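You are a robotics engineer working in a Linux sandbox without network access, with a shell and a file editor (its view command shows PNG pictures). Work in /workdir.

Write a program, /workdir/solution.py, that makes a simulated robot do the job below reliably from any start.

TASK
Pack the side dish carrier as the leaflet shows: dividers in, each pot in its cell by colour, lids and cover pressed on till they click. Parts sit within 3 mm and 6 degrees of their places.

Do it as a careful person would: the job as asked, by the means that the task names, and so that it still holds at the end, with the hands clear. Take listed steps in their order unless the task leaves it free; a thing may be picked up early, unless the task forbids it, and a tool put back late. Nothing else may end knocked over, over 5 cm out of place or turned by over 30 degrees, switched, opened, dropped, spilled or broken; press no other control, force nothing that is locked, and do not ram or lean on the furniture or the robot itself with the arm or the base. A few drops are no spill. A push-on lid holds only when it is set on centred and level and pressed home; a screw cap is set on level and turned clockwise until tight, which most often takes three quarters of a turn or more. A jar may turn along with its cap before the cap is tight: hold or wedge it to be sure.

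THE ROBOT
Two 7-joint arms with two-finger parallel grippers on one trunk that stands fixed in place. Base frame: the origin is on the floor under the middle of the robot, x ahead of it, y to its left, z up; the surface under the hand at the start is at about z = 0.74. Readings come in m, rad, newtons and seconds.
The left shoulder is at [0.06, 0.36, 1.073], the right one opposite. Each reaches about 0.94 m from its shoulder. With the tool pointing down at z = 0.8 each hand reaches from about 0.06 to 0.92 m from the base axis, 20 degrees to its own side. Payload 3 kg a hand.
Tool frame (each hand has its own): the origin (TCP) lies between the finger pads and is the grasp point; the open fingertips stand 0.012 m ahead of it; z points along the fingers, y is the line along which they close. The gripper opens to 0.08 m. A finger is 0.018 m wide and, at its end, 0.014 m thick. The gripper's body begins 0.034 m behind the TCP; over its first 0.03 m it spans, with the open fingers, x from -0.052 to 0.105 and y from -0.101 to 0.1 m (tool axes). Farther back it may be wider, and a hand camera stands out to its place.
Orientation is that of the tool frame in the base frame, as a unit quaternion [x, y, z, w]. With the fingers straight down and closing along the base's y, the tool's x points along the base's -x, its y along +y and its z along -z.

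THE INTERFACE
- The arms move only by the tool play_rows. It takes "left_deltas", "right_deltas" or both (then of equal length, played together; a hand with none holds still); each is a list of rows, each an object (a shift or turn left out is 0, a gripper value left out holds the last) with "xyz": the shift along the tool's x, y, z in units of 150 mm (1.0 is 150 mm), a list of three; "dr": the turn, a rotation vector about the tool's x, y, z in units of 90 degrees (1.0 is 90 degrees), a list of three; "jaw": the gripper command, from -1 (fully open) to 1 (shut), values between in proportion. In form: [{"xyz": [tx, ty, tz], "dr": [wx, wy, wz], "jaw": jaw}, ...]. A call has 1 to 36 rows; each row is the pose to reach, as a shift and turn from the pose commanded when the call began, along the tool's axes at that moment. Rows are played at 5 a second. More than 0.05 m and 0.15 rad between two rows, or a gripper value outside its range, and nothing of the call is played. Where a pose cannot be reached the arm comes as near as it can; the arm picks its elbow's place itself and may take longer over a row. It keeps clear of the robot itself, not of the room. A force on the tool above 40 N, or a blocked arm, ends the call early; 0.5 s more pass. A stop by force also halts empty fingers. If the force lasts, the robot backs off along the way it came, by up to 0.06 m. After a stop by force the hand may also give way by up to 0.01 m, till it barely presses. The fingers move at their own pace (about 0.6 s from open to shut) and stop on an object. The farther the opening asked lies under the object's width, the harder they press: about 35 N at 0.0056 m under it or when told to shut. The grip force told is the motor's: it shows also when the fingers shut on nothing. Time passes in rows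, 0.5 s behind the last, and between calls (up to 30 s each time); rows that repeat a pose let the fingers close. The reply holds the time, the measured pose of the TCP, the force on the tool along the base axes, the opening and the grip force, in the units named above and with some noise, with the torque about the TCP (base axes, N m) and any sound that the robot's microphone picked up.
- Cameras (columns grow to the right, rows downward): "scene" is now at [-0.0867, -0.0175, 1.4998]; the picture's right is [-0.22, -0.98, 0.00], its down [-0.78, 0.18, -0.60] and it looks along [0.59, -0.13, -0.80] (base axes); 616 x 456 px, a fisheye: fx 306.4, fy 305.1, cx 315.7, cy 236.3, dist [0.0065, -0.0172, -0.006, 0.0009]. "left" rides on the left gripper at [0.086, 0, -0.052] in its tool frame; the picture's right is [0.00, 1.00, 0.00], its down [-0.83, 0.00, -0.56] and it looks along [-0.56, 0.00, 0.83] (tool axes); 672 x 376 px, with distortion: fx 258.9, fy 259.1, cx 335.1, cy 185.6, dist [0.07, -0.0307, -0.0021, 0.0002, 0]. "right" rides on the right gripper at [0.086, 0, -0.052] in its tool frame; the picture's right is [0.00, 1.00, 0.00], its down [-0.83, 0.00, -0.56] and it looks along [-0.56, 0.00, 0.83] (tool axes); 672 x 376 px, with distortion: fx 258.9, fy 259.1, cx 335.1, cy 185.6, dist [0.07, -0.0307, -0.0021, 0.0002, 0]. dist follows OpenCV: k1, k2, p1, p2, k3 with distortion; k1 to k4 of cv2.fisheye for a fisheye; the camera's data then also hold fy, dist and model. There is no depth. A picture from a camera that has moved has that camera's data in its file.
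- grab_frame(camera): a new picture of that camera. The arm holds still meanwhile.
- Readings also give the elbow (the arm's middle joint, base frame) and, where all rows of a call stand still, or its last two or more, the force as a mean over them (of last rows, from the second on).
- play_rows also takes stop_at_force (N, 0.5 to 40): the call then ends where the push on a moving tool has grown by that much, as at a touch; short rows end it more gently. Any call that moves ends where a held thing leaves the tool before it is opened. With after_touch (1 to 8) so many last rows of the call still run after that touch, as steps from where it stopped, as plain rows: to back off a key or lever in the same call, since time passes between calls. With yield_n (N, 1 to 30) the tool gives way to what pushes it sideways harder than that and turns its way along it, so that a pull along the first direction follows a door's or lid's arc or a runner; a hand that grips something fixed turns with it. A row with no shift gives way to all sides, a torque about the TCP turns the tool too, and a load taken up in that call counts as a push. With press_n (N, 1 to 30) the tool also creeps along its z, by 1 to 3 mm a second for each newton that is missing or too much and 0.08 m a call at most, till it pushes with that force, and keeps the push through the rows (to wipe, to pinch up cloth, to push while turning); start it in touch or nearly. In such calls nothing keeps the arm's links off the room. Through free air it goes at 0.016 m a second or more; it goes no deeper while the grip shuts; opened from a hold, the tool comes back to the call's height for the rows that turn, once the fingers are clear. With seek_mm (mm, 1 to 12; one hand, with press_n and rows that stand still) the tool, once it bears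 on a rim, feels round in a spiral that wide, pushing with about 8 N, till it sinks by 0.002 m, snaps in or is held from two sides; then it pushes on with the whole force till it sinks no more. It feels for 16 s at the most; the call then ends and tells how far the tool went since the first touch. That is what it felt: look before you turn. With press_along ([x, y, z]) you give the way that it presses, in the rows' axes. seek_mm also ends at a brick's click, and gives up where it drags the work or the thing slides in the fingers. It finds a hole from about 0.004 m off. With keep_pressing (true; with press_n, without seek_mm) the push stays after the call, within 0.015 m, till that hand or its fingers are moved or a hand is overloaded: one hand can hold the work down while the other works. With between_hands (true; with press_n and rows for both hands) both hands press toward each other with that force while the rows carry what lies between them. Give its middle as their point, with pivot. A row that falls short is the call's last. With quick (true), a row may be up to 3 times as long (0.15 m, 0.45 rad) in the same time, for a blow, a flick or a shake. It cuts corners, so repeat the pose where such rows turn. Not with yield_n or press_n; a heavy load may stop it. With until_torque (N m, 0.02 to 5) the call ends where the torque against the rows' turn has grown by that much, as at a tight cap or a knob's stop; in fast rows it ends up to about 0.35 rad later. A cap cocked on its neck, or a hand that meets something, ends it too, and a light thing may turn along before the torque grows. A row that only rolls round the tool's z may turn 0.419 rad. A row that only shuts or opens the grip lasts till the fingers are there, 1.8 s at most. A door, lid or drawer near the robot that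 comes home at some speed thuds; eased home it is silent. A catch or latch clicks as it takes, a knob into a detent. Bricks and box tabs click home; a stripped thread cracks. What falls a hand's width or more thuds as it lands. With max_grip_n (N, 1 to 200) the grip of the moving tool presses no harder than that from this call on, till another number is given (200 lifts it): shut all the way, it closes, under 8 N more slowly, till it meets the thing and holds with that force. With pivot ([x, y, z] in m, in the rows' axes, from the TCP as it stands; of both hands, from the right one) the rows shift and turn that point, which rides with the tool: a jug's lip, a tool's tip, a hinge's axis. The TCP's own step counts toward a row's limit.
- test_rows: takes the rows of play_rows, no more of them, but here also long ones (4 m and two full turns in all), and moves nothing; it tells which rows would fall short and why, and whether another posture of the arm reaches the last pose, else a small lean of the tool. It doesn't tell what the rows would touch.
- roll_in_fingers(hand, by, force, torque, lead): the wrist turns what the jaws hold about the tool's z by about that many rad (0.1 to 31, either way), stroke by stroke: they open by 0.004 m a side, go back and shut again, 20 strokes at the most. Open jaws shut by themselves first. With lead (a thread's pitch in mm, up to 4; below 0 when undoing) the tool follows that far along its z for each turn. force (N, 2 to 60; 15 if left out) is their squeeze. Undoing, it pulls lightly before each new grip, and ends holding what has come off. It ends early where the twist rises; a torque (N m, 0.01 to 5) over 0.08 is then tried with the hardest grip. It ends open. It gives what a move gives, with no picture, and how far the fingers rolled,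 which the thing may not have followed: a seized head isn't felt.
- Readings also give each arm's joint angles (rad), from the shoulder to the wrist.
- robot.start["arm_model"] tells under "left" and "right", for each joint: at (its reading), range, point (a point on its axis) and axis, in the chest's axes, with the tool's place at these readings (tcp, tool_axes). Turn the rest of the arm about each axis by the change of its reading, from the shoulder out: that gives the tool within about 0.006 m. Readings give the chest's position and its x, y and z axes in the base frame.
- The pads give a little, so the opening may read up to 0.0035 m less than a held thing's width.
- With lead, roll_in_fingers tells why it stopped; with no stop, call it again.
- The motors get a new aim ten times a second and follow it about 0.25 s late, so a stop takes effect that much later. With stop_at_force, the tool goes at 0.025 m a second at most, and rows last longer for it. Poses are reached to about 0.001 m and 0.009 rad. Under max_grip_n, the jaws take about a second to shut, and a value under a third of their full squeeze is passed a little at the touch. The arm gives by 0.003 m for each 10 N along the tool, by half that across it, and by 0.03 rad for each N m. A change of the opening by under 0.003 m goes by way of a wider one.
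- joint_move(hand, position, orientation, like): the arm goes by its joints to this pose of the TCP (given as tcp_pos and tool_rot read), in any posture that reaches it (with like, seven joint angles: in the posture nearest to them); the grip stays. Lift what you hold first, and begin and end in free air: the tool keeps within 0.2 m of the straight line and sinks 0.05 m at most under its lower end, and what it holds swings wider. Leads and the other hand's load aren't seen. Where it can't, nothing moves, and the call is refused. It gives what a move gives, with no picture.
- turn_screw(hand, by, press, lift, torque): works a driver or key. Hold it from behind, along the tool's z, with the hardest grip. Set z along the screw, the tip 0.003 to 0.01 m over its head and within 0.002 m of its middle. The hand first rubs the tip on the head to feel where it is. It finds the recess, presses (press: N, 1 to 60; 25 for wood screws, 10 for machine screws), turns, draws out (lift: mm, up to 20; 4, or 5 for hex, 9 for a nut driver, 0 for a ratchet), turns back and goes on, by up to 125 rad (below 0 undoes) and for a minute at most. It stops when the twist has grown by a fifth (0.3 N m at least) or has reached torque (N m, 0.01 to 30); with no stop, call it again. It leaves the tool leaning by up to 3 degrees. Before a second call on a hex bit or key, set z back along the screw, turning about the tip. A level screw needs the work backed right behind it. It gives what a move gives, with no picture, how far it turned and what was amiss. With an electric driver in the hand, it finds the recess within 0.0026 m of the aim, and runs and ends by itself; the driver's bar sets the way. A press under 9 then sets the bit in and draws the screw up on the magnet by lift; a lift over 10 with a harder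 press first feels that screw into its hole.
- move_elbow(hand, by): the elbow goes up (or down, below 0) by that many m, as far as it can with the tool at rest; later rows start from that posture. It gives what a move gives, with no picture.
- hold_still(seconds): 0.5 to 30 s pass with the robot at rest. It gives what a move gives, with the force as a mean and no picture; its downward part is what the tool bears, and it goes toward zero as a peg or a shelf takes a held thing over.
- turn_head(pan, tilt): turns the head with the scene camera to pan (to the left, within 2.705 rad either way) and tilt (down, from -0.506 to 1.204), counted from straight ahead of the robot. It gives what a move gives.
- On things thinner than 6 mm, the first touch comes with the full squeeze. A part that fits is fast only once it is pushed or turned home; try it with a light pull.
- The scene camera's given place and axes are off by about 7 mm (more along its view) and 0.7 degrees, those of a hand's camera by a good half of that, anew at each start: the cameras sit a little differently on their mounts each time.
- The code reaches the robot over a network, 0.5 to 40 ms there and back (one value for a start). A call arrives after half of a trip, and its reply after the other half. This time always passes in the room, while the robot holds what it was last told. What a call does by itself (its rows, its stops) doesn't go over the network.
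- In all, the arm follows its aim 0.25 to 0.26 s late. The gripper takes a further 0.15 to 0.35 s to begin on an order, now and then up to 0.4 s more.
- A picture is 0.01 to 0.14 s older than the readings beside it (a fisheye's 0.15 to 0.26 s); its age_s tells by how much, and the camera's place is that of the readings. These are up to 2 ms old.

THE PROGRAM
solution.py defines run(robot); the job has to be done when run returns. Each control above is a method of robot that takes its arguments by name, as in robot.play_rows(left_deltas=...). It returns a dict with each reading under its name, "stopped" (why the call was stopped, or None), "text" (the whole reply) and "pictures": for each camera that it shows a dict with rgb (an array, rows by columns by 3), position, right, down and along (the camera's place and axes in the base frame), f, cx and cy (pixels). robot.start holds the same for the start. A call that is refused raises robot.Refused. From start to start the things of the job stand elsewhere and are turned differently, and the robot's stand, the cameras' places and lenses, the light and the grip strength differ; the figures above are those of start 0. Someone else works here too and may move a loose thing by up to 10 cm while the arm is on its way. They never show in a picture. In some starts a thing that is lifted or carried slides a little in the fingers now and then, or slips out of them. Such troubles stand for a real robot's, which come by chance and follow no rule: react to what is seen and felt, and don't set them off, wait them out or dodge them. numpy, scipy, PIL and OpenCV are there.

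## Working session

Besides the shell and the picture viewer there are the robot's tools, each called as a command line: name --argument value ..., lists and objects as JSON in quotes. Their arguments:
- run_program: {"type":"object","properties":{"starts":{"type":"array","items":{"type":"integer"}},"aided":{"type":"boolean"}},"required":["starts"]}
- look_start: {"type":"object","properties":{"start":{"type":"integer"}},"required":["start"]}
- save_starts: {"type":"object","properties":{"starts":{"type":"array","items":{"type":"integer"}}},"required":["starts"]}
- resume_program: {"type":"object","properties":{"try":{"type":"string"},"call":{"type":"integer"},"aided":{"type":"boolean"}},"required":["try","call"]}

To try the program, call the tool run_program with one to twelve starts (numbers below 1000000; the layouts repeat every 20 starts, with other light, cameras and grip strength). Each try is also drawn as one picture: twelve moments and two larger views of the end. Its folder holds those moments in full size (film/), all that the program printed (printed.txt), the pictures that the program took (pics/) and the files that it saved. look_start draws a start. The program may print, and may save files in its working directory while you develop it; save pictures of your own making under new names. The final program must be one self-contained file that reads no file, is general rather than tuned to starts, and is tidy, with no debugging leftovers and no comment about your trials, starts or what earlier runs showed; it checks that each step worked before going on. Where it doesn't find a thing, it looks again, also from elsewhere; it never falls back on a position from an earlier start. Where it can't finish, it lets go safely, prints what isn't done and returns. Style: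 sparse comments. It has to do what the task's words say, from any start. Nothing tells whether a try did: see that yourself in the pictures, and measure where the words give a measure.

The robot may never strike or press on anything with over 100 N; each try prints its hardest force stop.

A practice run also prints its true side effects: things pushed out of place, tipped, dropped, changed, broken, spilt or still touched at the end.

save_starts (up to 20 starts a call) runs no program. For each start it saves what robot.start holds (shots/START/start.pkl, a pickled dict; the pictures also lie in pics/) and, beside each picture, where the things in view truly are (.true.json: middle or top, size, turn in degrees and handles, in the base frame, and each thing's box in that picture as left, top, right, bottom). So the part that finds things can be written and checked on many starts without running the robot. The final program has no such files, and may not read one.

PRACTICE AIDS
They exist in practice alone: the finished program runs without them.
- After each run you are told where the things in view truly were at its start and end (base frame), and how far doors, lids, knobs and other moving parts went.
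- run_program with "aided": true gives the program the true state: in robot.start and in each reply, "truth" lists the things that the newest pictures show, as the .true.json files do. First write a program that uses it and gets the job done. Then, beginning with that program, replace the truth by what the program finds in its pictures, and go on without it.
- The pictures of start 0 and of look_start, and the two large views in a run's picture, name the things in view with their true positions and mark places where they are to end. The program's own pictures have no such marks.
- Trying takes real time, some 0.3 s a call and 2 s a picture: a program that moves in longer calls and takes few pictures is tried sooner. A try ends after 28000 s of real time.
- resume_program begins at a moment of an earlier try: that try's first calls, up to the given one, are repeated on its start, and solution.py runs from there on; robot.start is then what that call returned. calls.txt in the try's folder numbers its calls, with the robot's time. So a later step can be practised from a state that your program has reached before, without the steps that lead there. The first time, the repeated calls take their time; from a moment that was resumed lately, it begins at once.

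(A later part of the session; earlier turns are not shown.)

```bash
cd /workdir; ls -R runs/003_start0 | head -80; cut -c1-400 runs/003_start0/printed.txt; cat runs/003_start0/calls.txt | cut -c1-200 | head
```

```text
runs/003_start0:
calls.txt
film
film.png
log.pkl
pics
printed.txt
solution.py

runs/003_start0/film:
00_0s.png
01_0s.png
02_6s.png
03_6s.png
04_12s.png
05_12s.png
06_19s.png
07_19s.png
08_25s.png
09_25s.png
10_27s.png
11_27s.png

runs/003_start0/pics:
000_left.json
000_left.png
000_right.json
000_right.png
000_scene.json
000_scene.png
002_right.json
002_right.png
004_right.json
004_right.png
006_right.json
006_right.png
009_right.json
009_right.png
011_right.json
011_right.png
013_right.json
013_right.png
015_right.json
015_right.png
019_right.json
019_right.png
021_right.json
021_right.png
023_right.json
023_right.png
027_right.json
027_right.png
030_right.json
030_right.png
033_left.json
033_left.png
035_left.json
035_left.png
[{'name': 'carrier pan', 'centre': [0.493, -0.119, 0.753], 'size': [0.217, 0.149, 0.026], 'yaw': -91.0, 'tilt': 0, 'foot_top_z': [0.74, 0.766]}, {'name': 'long divider', 'centre': [0.671, -0.113, 0.762], 'size': [0.199, 0.003, 0.034], 'yaw': -97.0, 'tilt': 0, 'foot_top_z': [0.745, 0.779]}, {'name': 'short divider', 'centre': [0.611, -0.106, 0.762], 'size': [0.131, 0.003, 0.034], 'yaw': -97.0, 'til
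right move [ 0.6831 -0.09    0.9929] err [-1.6 -0.8  0.6] [0.     0.0029 0.    ] F [-0.3, -0.6, 0.3] w 0.0802 None t 2.1 []
taken
dict_keys(['stopped', 'text', 'taken', 'truth', 'pictures'])
clock: 2.1
left_tcp_pos: [0.5887, 0.1814, 1.0642]
left_tool_rot: [0.0, 1.0, 0.0, 0.0]
left_wrist_force: [-0.1, -0.2, -0.2]
left_wrist_torque: [0.0, 0.07, 0.02]
left_gripper_width: 0.0801
left_grip_force: 0.1
left_joint angles: [0.22, 0.038, 0.106, 2.04, -0.005, 1.063, 0.33]
left_elbow: [0.152, 0.3303, 1.388]
right_tcp_pos: [0.6815, -0.0908, 0.9935]
right_tool_rot: [0.0, 0.989, 0.0, 0.148]
right_wrist_force: [-0.3, -0.6, 0.3]
right_wrist_torque: [-0.01, -0.01, -0.03]
right_gripper_width: 0.0802
right_grip_force: 0.0
right_joint angles: [0.333, 0.349, 0.098, 1.887, -0.255, 0.651, 0.606]
right_elbow: [0.2299, -0.2927, 1.34]
right joints allow a turn about the tool's z of: [1.571, -4.538]
chest position: [0.0, 0.0002, 1.073]
chest axes: [[1.0, 0.0001, 0.0], [-0.0001, 1.0, 0.0], [0.0, 0.0, 1.0]]
head pan, tilt: [-0.223, 0.923]
right move [ 0.789  -0.17    0.9643] err [-0.3  1.  -0. ] [-0.002   0.0009 -0.0003] F [0.9, -0.1, 0.2] w 0.0802 None t 3.7 []
right move [ 0.789  -0.09    0.9643] err [ 2.1 -0.2 -0.2] [-0.0023  0.0009  0.0017] F [0.2, -0.7, -0.2] w 0.0802 None t 4.8 []
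right move [ 0.789  -0.01    0.9643] err [-0.2 -0.6  0.4] [ 0.0062 -0.0033 -0.0011] F [-0.1, 0.2, 0.7] w 0.0802 None t 6.2 []
right move [ 0.739  -0.17    0.8943] err [-0.2  1.3  2.6] [0.     0.0009 0.    ] F [-0.1, -0.2, -0.2] w 0.0802 None t 8.1 []
right move [ 0.739  -0.09    0.8943] err [ 1.1 -1.1 -1.4] [-0.002   0.0009 -0.0003] F [0.0, 0.7, -0.2] w 0.0802 None t 9.2 []
right move [ 0.739  -0.01    0.8943] err [ 0.3 -0.1 -0.4] [-0.002  -0.003  -0.0003] F [-0.7, 0.7, -0.4] w 0.0802 None t 10.6 []
right move [ 0.55 -0.12  0.95] err [ 3.2 -4.4 -1.4] [ 0.002 -0.006  0.   ] F [0.1, 0.9, -0.1] w 0.0802 None t 12.3 []
right move [ 0.5128 -0.119   0.8648] err [-5.4  1.5  1.1] [-0.002   0.007   0.0004] F [-0.1, -0.1, 0.7] w 0.0802 None t 13.9 []
right move [ 0.489  -0.119   0.8303] err [ 0.8  3.  -0.8] [-0.002 -0.002 -0.006] F [-0.1, -0.5, 0.2] w 0.0802 None t 15.4 []
right move [ 0.5967 -0.11    0.8379] err [-0.4  1.2  1.5] [0.0055 0.0013 0.0032] F [0.2, 0.8, 0.7] w 0.0802 None t 17.0 []
right move [ 0.55 -0.3   0.95] err [ 0.8 -3.5 -1.8] [ 0.002 -0.006  0.004] F [0.5, 0.1, 0.7] w 0.0802 None t 18.8 []
right move [ 0.4933 -0.287   0.8193] err [-1.8  1.9 -0.8] [-0.0017  0.0069 -0.0023] F [0.5, 0.2, 0.7] w 0.0802 None t 20.4 []
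right move [ 0.55 -0.4   0.98] err [-1.7  1.5  1.9] [-0.002 -0.006  0.004] F [0.1, 0.1, 0.4] w 0.0802 None t 22.2 []
right move [ 0.4673 -0.45    0.9761] err [ 2.8 -0.8  2.2] [-0.002  0.006 -0.004] F [-0.2, 0.6, -0.6] w 0.0802 None t 23.5 []
[{'name': 'carrier pan', 'centre': [0.493, -0.119, 0.753], 'size': [0.217, 0.149, 0.026], 'yaw': -91.0, 'tilt': 0, 'foot_top_z': [0.74, 0.766]}, {'name': 'long divider', 'centre': [0.671, -0.113, 0.762], 'size': [0.199, 0.003, 0.034], 'yaw': -97.0, 'tilt': 0, 'foot_top_z': [0.745, 0.779]}, {'name': 'short divider', 'centre': [0.611, -0.106, 0.762], 'size': [0.131, 0.003, 0.034], 'yaw': -97.0, 'til
left move [0.4955 0.15   0.9348] err [-2.  -1.1  0.1] [0. 0. 0.] F [-0.2, 0.9, -0.7] w 0.0801 None t 25.2 []
left move [0.4063 0.187  0.8393] err [ 1.3 -0.1 -0.3] [0.002  0.0009 0.0003] F [0.3, 0.1, -0.3] w 0.0801 None t 27.1 []
1 2.1 s play_rows
2 2.1 s grab_frame
3 3.7 s play_rows
4 3.7 s grab_frame
5 4.8 s play_rows
6 4.8 s grab_frame
7 6.2 s play_rows
8 6.2 s grab_frame
9 8.1 s play_rows
10 8.1 s grab_frame
```

View /workdir/runs/003_start0/film.png

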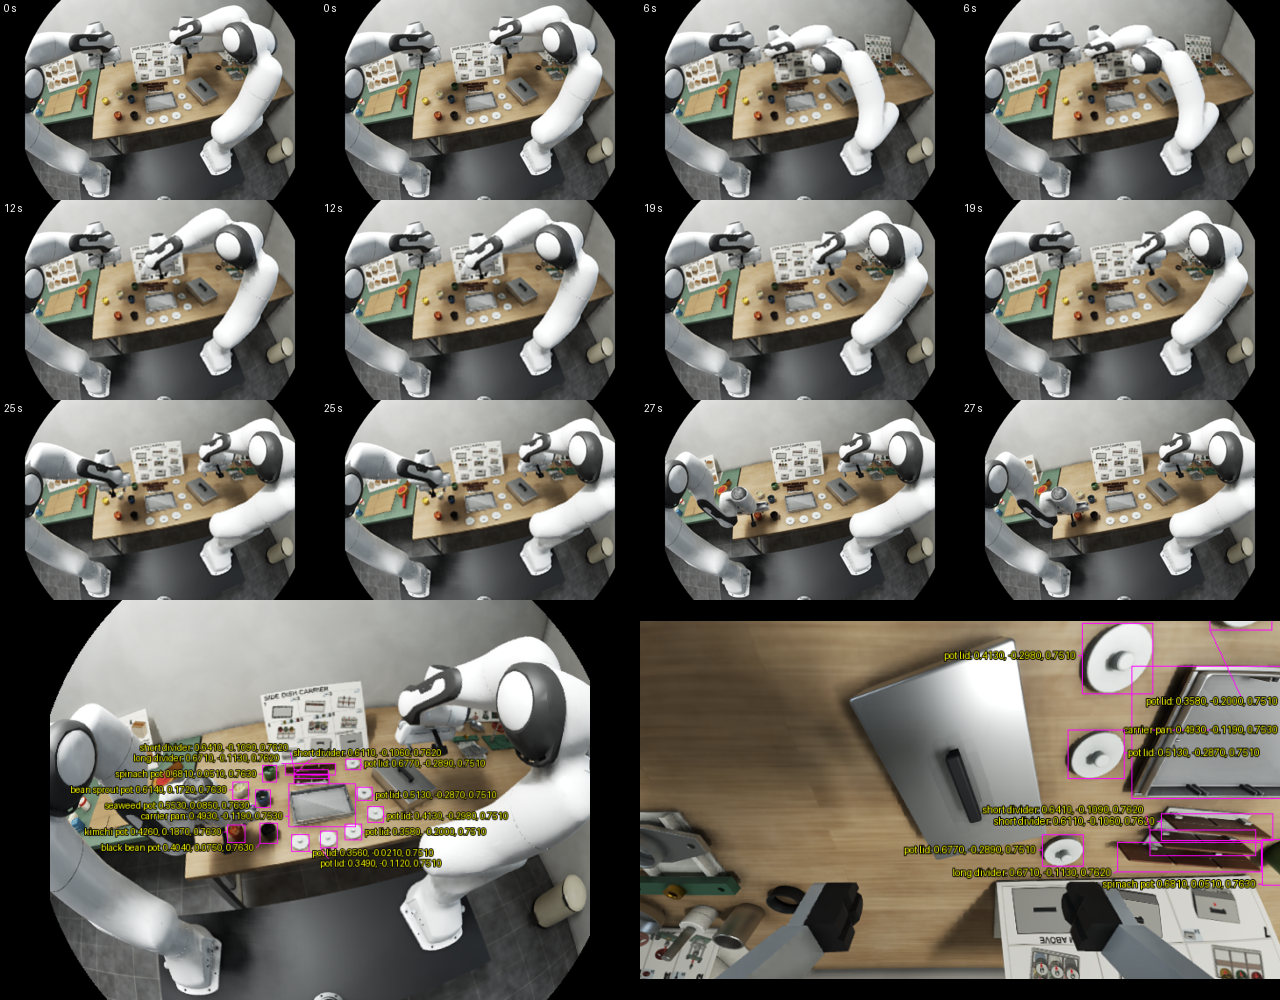

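```bash
cd /workdir; cat > dev/mont.py <<'E'
import sys,cv2,numpy as np
# mont.py out cols scale files...
out,cols,sc=sys.argv[1],int(sys.argv[2]),float(sys.argv[3])
ims=[]
for f in sys.argv[4:]:
    crop=None
    if '@' in f: f,c=f.split('@'); crop=list(map(int,c.split(',')))
    im=cv2.imread(f)
    if 'scene' not in f and 'film' not in f: im=im[::-1,::-1]
    if crop: im=im[crop[1]:crop[3],crop[0]:crop[2]]
    im=cv2.resize(im,None,fx=sc,fy=sc,interpolation=cv2.INTER_CUBIC if sc>1 else cv2.INTER_AREA)
    cv2.putText(im,f.split('/')[-1][:-4],(3,14),0,0.45,(0,255,255),1)
    ims.append(im)
H=max(i.shape[0] for i in ims);W=max(i.shape[1] for i in ims)
ims=[cv2.copyMakeBorder(i,0,H-i.shape[0],0,W-i.shape[1],0) for i in ims]
while len(ims)%cols: ims.append(np.zeros_like(ims[0]))
cv2.imwrite(out,np.vstack([np.hstack(ims[i:i+cols]) for i in range(0,len(ims),cols)]))
E
P=runs/003_start0/pics; python3 dev/mont.py dev/m.png 1 2 $P/002_right.png $P/006_right.png;  python3 dev/mont.py dev/m2.png 1 2 $P/013_right.png $P/004_right.png
```

```text
(no output)
```

View /workdir/dev/m.png

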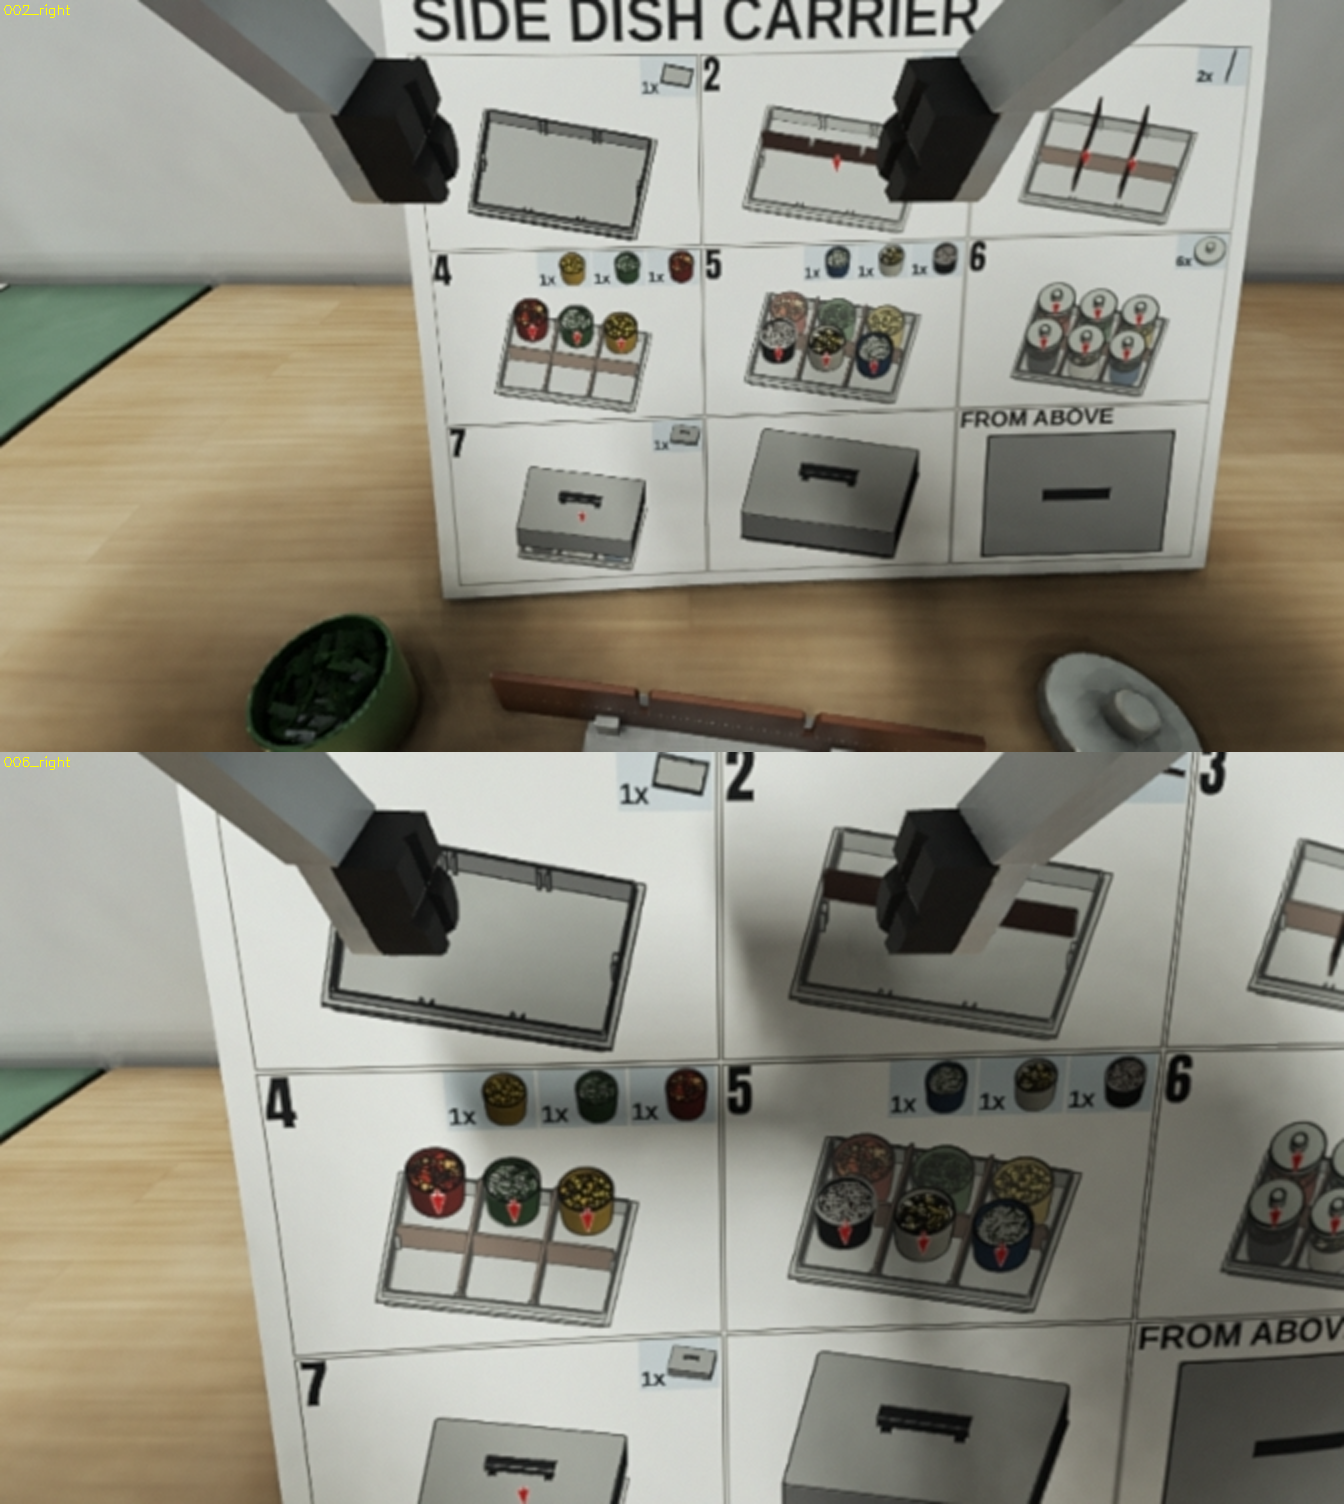

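View /workdir/dev/m2.png

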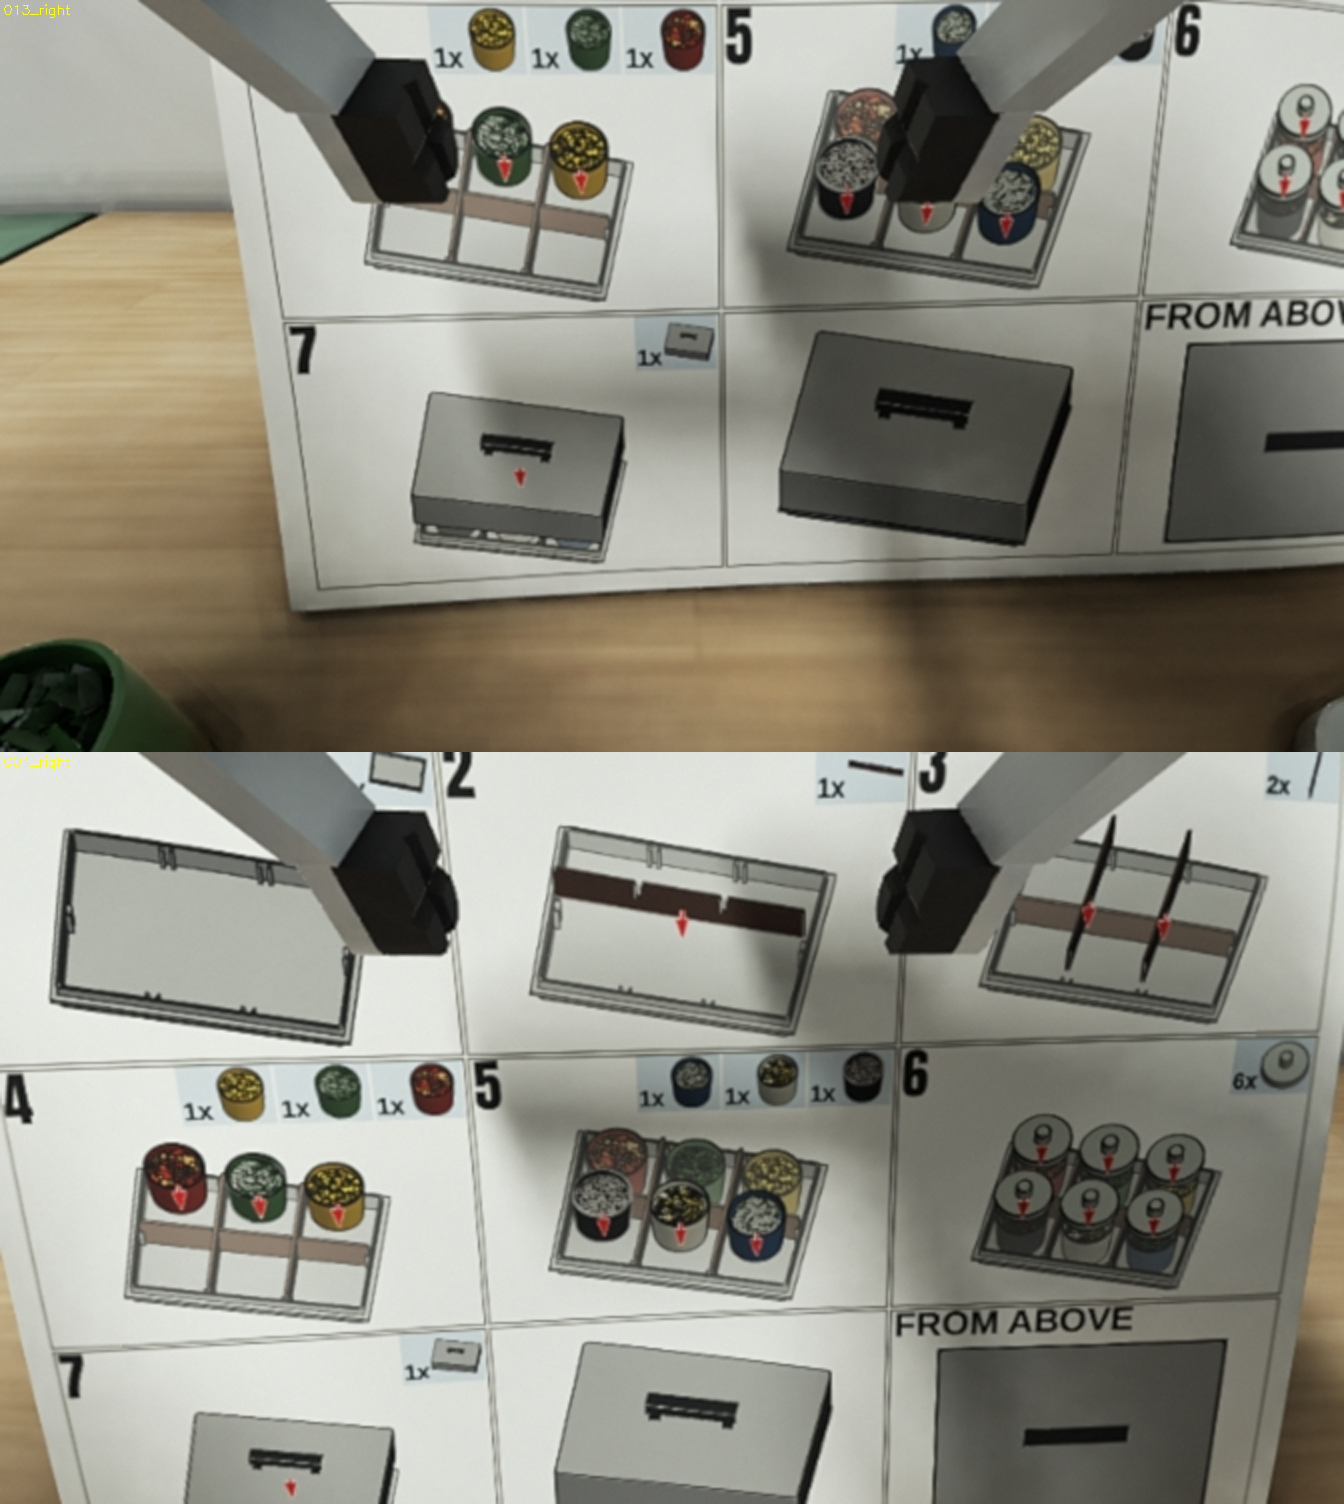

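```bash
cd /workdir; P=runs/003_start0/pics; python3 dev/mont.py dev/m.png 1 2 $P/019_right.png $P/021_right.png;  python3 dev/mont.py dev/m2.png 1 2 $P/023_right.png $P/027_right.png; python3 dev/mont.py dev/m3.png 1 2 $P/033_left.png $P/035_left.png
```

```text
(no output)
```

View /workdir/dev/m.png

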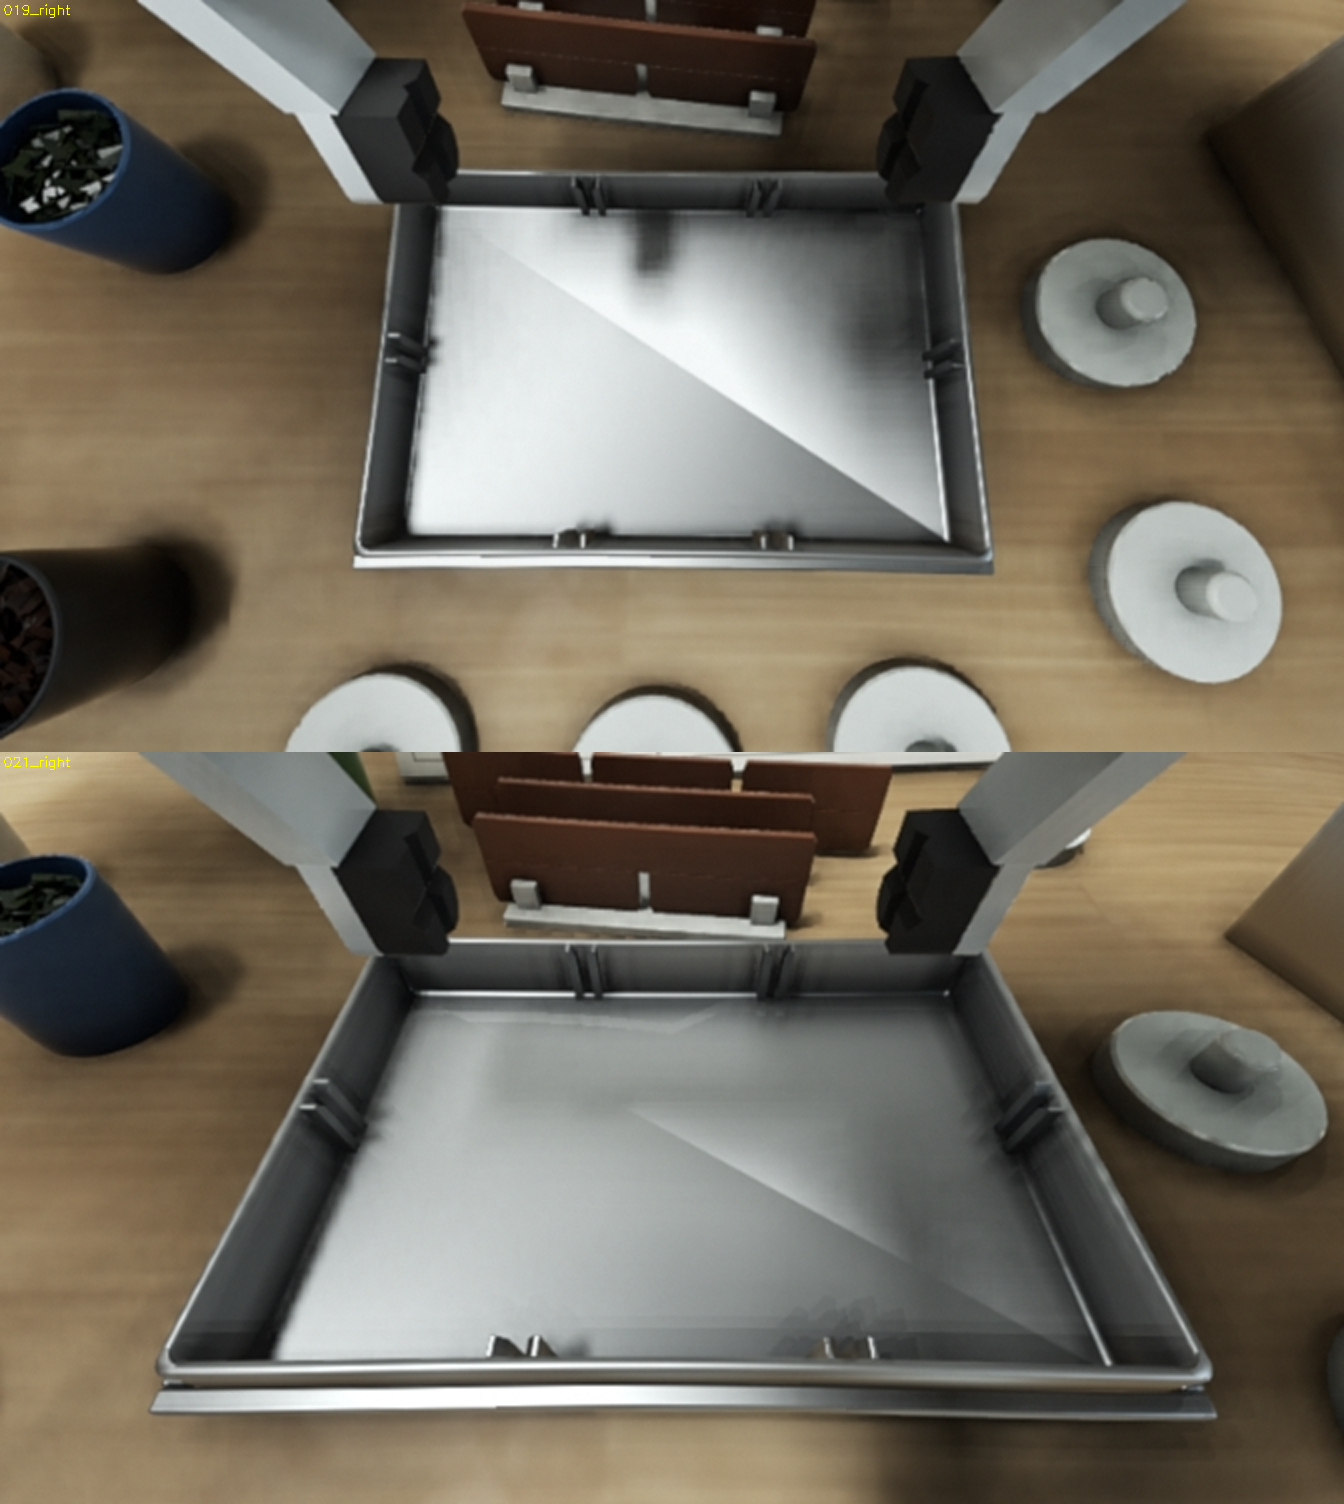

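View /workdir/dev/m2.png

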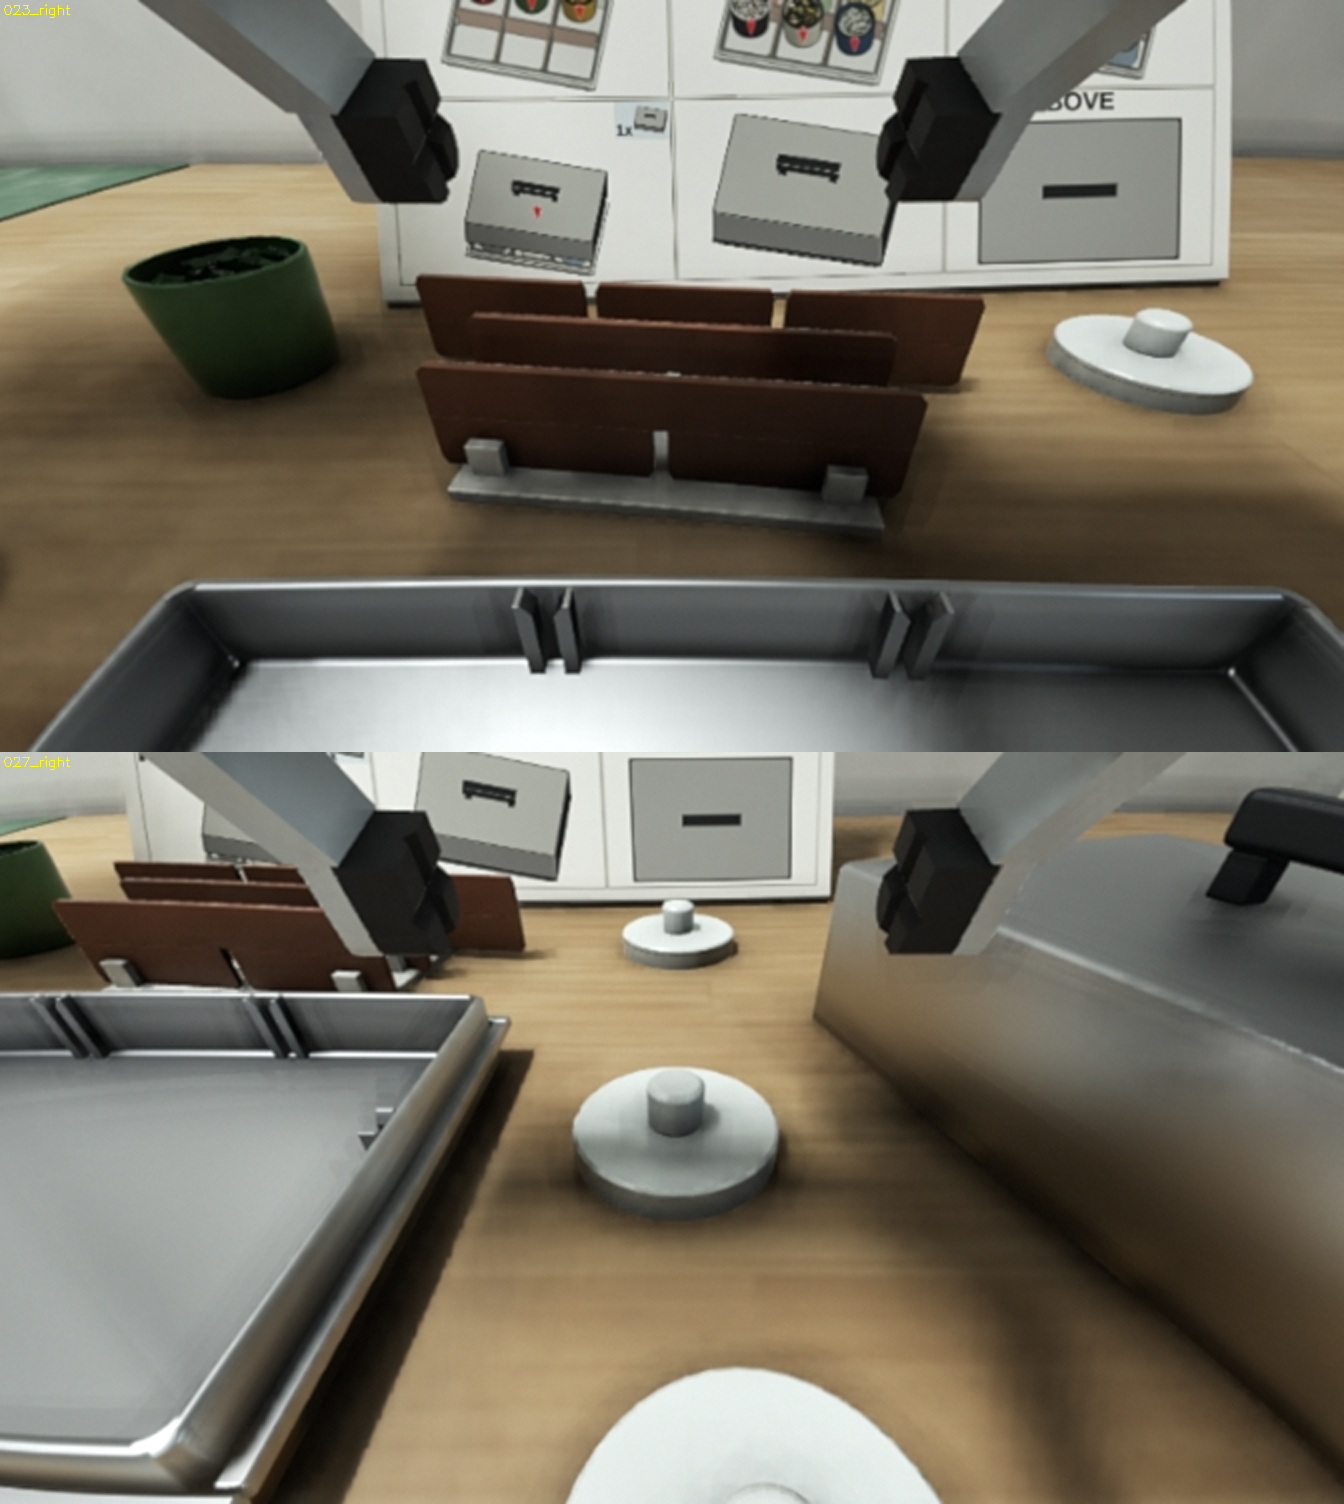

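View /workdir/dev/m3.png

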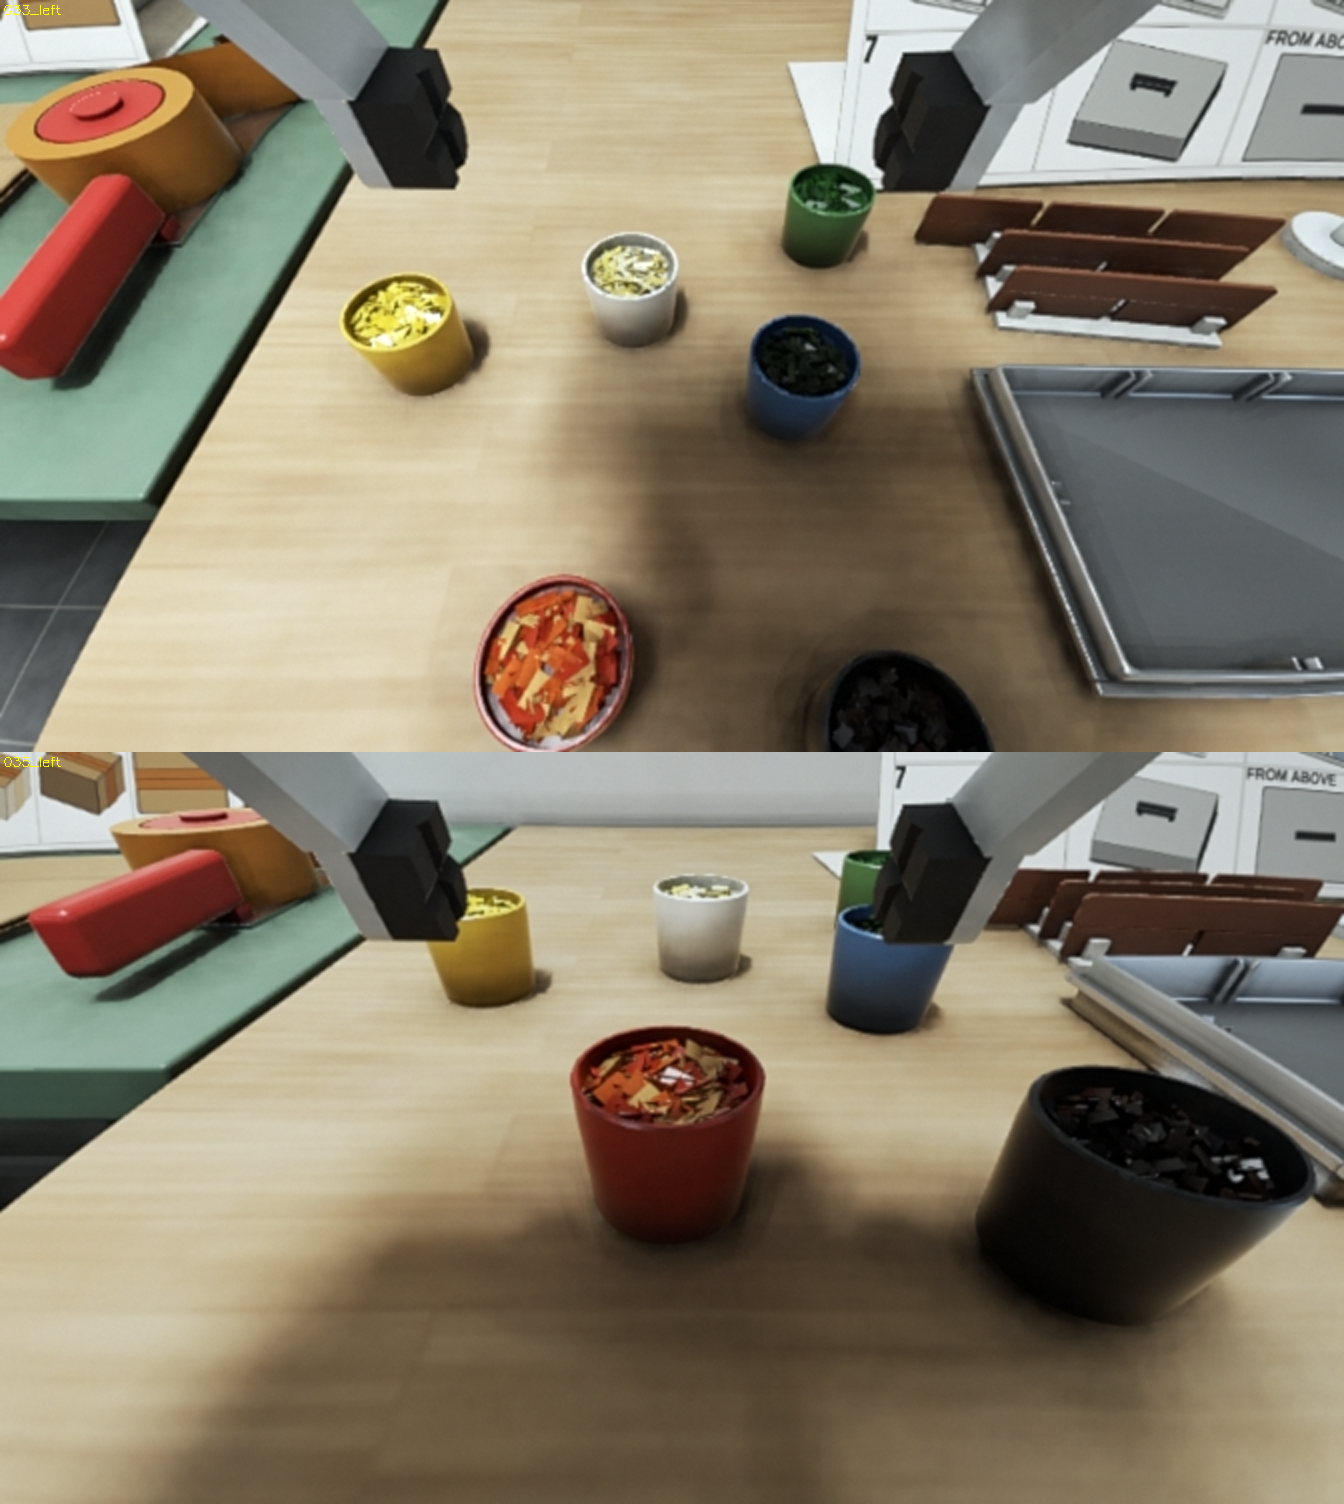

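```bash
cd /workdir; cat > dev/lib0.py <<'E'
import numpy as np, cv2, pickle, json
from scipy.spatial.transform import Rotation as Rot

CAM_POS = np.array([0.086, 0, -0.052])
CAM_DIR = np.array([-0.5622, 0, 0.8271])
DOWN = np.diag([-1.0, 1.0, -1.0])

def rz(a): return Rot.from_rotvec([0, 0, a]).as_matrix()
def ry(a): return Rot.from_rotvec([0, a, 0]).as_matrix()
def down(yaw=0.0, pitch=0.0):
    return rz(yaw) @ ry(-pitch) @ DOWN

class Bot:
    def __init__(s, robot):
        s.r = robot; s.last = robot.start; s.log=[]
        s.cmd={h:s.pose(h) for h in ('left','right')}
    def pose(s, h):
        return np.array(s.last[h+'_tcp_pos']), Rot.from_quat(s.last[h+'_tool_rot']).as_matrix()
    def rows(s, h, p, R, step=0.04, jaw=None, hold=0):
        p0, R0 = s.cmd[h]
        d = R0.T @ (np.array(p)-p0); w = Rot.from_matrix(R0.T @ R).as_rotvec()
        n = int(max(1, np.ceil(np.linalg.norm(d)/step), np.ceil(np.linalg.norm(w)/0.13)))
        rows = []
        for i in list(range(1, n+1))+[n]*hold:
            r = {'xyz': list(d*i/n/0.15), 'dr': list(w*i/n/(np.pi/2))}
            if jaw is not None: r['jaw']=jaw
            rows.append(r)
        return rows
    def show(s,h,tag):
        q,Q = s.pose(h); p,R=s.cmd[h]
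        print(h[0], tag, np.round(p,4), 'err', np.round((q-p)*1000,1), np.round(Rot.from_matrix(Q@R.T).as_rotvec()*1000), 'F', s.last[h+'_wrist_force'], 'w', s.last[h+'_gripper_width'], s.last['stopped'], 't', s.last['clock'])
    def move(s, h, p, R, step=0.04, jaw=None, hold=0, **kw):
        s.last = s.r.play_rows(**{h+'_deltas': s.rows(h,p,R,step,jaw,hold)}, **kw)
        s.cmd[h]=(np.array(p,float),R)
        s.show(h,'move')
        if s.last['stopped'] or 'press_n' in kw: s.cmd[h]=s.pose(h)
        return s.last
    def look(s, h, target, dist, yaw=0, pitch=0, jaw=None):
        R = down(yaw, pitch)
        p = np.array(target) - R@CAM_DIR*dist - R@CAM_POS
        assert p[2]>0.80,p
        s.move(h, p, R, jaw=jaw)
        s.last=s.r.hold_still(seconds=1.0); s.show(h,'   hold')
        return s.grab(h)
    def grab(s,h):
        r = s.r.grab_frame(camera=h)
        s.log.append((h,r['pictures'][h],{k:v for k,v in s.last.items() if k!='pictures'}))
        return r
    def dump(s):
        pickle.dump(s.log, open('log.pkl','wb'))
E
cat > dev/e2.py <<'E'
def run(robot):
    b = Bot(robot)
    try:
        b.move('left',[0.45,0.42,1.02],down())
        pan=[0.493,-0.119,0.75]
        for d,yaw,pitch in ((0.36,0,-0.5),(0.3,0,0),(0.28,0.8,-0.2),(0.28,1.57,-0.5),(0.18,1.57,0),(0.28,0.4,-0.55),(0.28,-0.8,-0.1),(0.2,-0.5,-0.4),(0.25,0,0.4)):
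            b.look('right',pan,d,yaw,pitch)
        rack=[0.68,-0.11,0.76]
        for d,yaw,pitch,jaw in ((0.3,0,0,0),(0.28,0.8,0,0.6),(0.25,1.45,0,1),(0.3,-0.6,0,-1)):
            b.look('right',rack,d,yaw,pitch,jaw)
        cov=[0.55,-0.44,0.80]
        for d,yaw,pitch in ((0.3,0,-0.5),(0.22,0,0),(0.25,1.2,0),(0.25,2.0,0.3),(0.25,0.4,0.5),(0.25,-1.1,0.2)):
            b.look('right',cov,d,yaw,pitch)
        b.move('right',[0.45,-0.35,1.0],down())
        b.look('right',[0.413,-0.298,0.75],0.15,0,-0.3)
        b.look('right',[0.413,-0.25,0.755],0.17,0.5,0.6)
        b.move('right',[0.4,-0.3,1.0],down())
        b.move('right',[0.45,-0.45,1.0],down())
        for d,yaw,pitch in ((0.36,0,-0.5),(0.3,0,0),(0.28,-0.8,-0.2),(0.25,-1.57,0.2),(0.25,0.8,0)):
            b.look('left',[0.53,0.1,0.76],d,yaw,pitch)
        for d,yaw,pitch in ((0.3,0,-0.5),(0.25,-0.8,0),(0.25,-1.57,0.4)):
            b.look('left',pan,d,yaw,pitch)
        b.move('left',[0.5,0.05,1.0],down(-1.57,0.9))
        b.move('right',[0.5,-0.17,1.0],down())
        b.grab('left')
        b.move('right',[0.5,-0.15,1.0],down(1.57),jaw=0.5)
        b.grab('left')
    finally:
        b.dump()
E
cat dev/lib0.py dev/e2.py > solution.py
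```

```text
(no output)
```

run_program --starts '[0]' --aided true

```text
start 0: the program ran to its end; ended at 124 s after 96 calls; force stops 0; side effects: none; picture: runs/004_start0/film.png
truly, at the start (base frame, m): carrier pan middle [0.493, -0.119, 0.753], turned -91.0 degrees; long divider middle [0.671, -0.113, 0.762], turned -97.0 degrees; short divider middle [0.611, -0.106, 0.762], turned -97.0 degrees; short divider middle [0.641, -0.109, 0.762], turned -97.0 degrees; kimchi pot middle [0.426, 0.187, 0.763], turned 175.0 degrees; spinach pot middle [0.681, 0.051, 0.763], turned -150.0 degrees; pickled radish pot middle [0.58, 0.286, 0.763], turned 68.0 degrees; black bean pot middle [0.404, 0.075, 0.763], turned -108.0 degrees; bean sprout pot middle [0.614, 0.172, 0.763], turned 113.0 degrees; seaweed pot middle [0.553, 0.085, 0.763], turned 21.0 degrees; pot lid middle [0.356, -0.021, 0.751], turned -106.0 degrees; pot lid middle [0.349, -0.112, 0.751], turned 82.0 degrees; pot lid middle [0.358, -0.2, 0.751], turned 150.0 degrees; pot lid middle [0.413, -0.298, 0.751], turned 91.0 degrees; pot lid middle [0.513, -0.287, 0.751], turned 97.0 degrees; pot lid middle [0.677, -0.289, 0.751], turned 80.0 degrees
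truly, at the end (base frame, m): carrier pan middle [0.493, -0.119, 0.753], turned -91.0 degrees; long divider middle [0.671, -0.113, 0.762], turned -97.0 degrees; short divider middle [0.611, -0.106, 0.762], turned -97.0 degrees; short divider middle [0.641, -0.109, 0.762], turned -97.0 degrees; kimchi pot middle [0.426, 0.187, 0.763], turned 175.0 degrees; spinach pot middle [0.681, 0.051, 0.763], turned -150.0 degrees; pickled radish pot middle [0.58, 0.286, 0.763], turned 68.0 degrees; black bean pot middle [0.404, 0.075, 0.763], turned -108.0 degrees; bean sprout pot middle [0.614, 0.172, 0.763], turned 113.0 degrees; seaweed pot middle [0.553, 0.085, 0.763], turned 21.0 degrees; pot lid middle [0.356, -0.021, 0.751], turned -106.0 degrees; pot lid middle [0.349, -0.112, 0.751], turned 82.0 degrees; pot lid middle [0.358, -0.2, 0.751], turned 150.0 degrees; pot lid middle [0.413, -0.298, 0.751], turned 91.0 degrees; pot lid middle [0.513, -0.287, 0.751], turned 97.0 degrees; pot lid middle [0.677, -0.289, 0.751], turned 80.0 degrees
t 77.6
r move [ 0.3622 -0.2778  0.8227] err [ 0.7 -0.  -0.5] [ 0. -1. -1.] F [-0.1, -0.4, 0.0] w 0.0796 None t 81.1
r    hold [ 0.3622 -0.2778  0.8227] err [ 0.8 -0.3 -0.7] [-1.  3. -1.] F [-0.2, 0.4, -0.2] w 0.0796 None t 82.6
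r move [ 0.4 -0.3  1. ] err [ -24.8   14.2 -116.4] [  97. -384.  311.] F [0.6, 0.3, 0.5] w 0.0796 None t 84.9
r move [ 0.45 -0.45  1.  ] err [  16.7   37.8 -101.2] [  99. -380.  315.] F [0.3, -0.3, -0.8] w 0.0796 None t 86.2
l move [0.5457 0.1    1.0315] err [-1.4  2.3  0.8] [ 2.  1. -0.] F [-0.7, 0.0, 0.4] w 0.0801 None t 88.6
l    hold [0.5457 0.1    1.0315] err [-1.1  1.8  0.6] [0. 1. 0.] F [0.5, 0.6, 1.3] w 0.0801 None t 90.1
l move [0.4473 0.1    0.9561] err [0.7 0.  1.6] [-2.  0.  2.] F [0.6, 0.2, 0.2] w 0.0801 None t 91.5
l    hold [0.4473 0.1    0.9561] err [ 0.6 -0.4  1.6] [-2.  2. -2.] F [0.1, -0.7, 0.4] w 0.0801 None t 93.0
l move [0.5061 0.1246 0.9502] err [0.3 0.4 0.2] [ 4.  5. -3.] F [0.5, -0.8, -0.8] w 0.0801 None t 95.0
l    hold [0.5061 0.1246 0.9502] err [0.  0.3 0.3] [4. 3. 0.] F [0.0, -0.4, 0.0] w 0.0801 None t 96.5
l move [0.5299 0.1842 0.9009] err [-0.3  0.4 -0.1] [ 2. -3. -3.] F [0.0, 0.0, -1.2] w 0.0801 None t 98.4
l    hold [0.5299 0.1842 0.9009] err [-0.4  0.4  0.1] [ 5. -3. -1.] F [-0.5, -0.2, 0.2] w 0.0801 None t 100.0
l move [0.492  0.0609 0.9148] err [-0.9  0.4 -0.3] [3. 3. 3.] F [-0.9, 0.2, 0.4] w 0.0801 None t 104.3
l    hold [0.492  0.0609 0.9148] err [-0.3  0.6 -0.6] [ 3.  3. -3.] F [-0.6, -0.1, -0.2] w 0.0801 None t 105.8
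l move [ 0.5145 -0.119   0.9617] err [ 0.6 -0.7  0.9] [ 5. -1. -3.] F [0.1, 1.0, -0.6] w 0.0801 None t 108.0
l    hold [ 0.5145 -0.119   0.9617] err [ 0.6 -1.1  1. ] [ 4. -1. -1.] F [-0.1, -0.5, -0.3] w 0.0801 None t 109.5
l move [ 0.455  -0.0799  0.9048] err [-0.9  1.8  1.2] [-4.  2. -6.] F [0.1, 0.1, -0.3] w 0.0801 None t 111.7
l    hold [ 0.455  -0.0799  0.9048] err [-0.8  1.7  1.1] [-3.  3. -4.] F [0.2, -1.0, 0.0] w 0.0801 None t 113.2
l move [ 0.4929 -0.0085  0.8713] err [ 0.9  0.7 -0.5] [-2. -2.  1.] F [-0.6, 0.0, 0.5] w 0.0801 None t 115.3
l    hold [ 0.4929 -0.0085  0.8713] err [ 0.5  0.2 -0.1] [-0. -1.  2.] F [0.3, -1.1, -1.1] w 0.0801 None t 116.8
l move [0.5  0.05 1.  ] err [ 2.   1.6 -0.8] [ 5. -4. -3.] F [-0.4, -0.3, -0.5] w 0.0801 None t 118.2
r move [ 0.5  -0.17  1.  ] err [-74.8  17.  -74.2] [ 101. -392.  320.] F [-0.9, -0.1, -0.2] w 0.0796 None t 120.7
r move [ 0.5  -0.15  1.  ] err [-81.4  14.7 -75.4] [ 100. -389.  323.] F [-0.4, 0.2, -0.2] w 0.0203 None t 123.9
```

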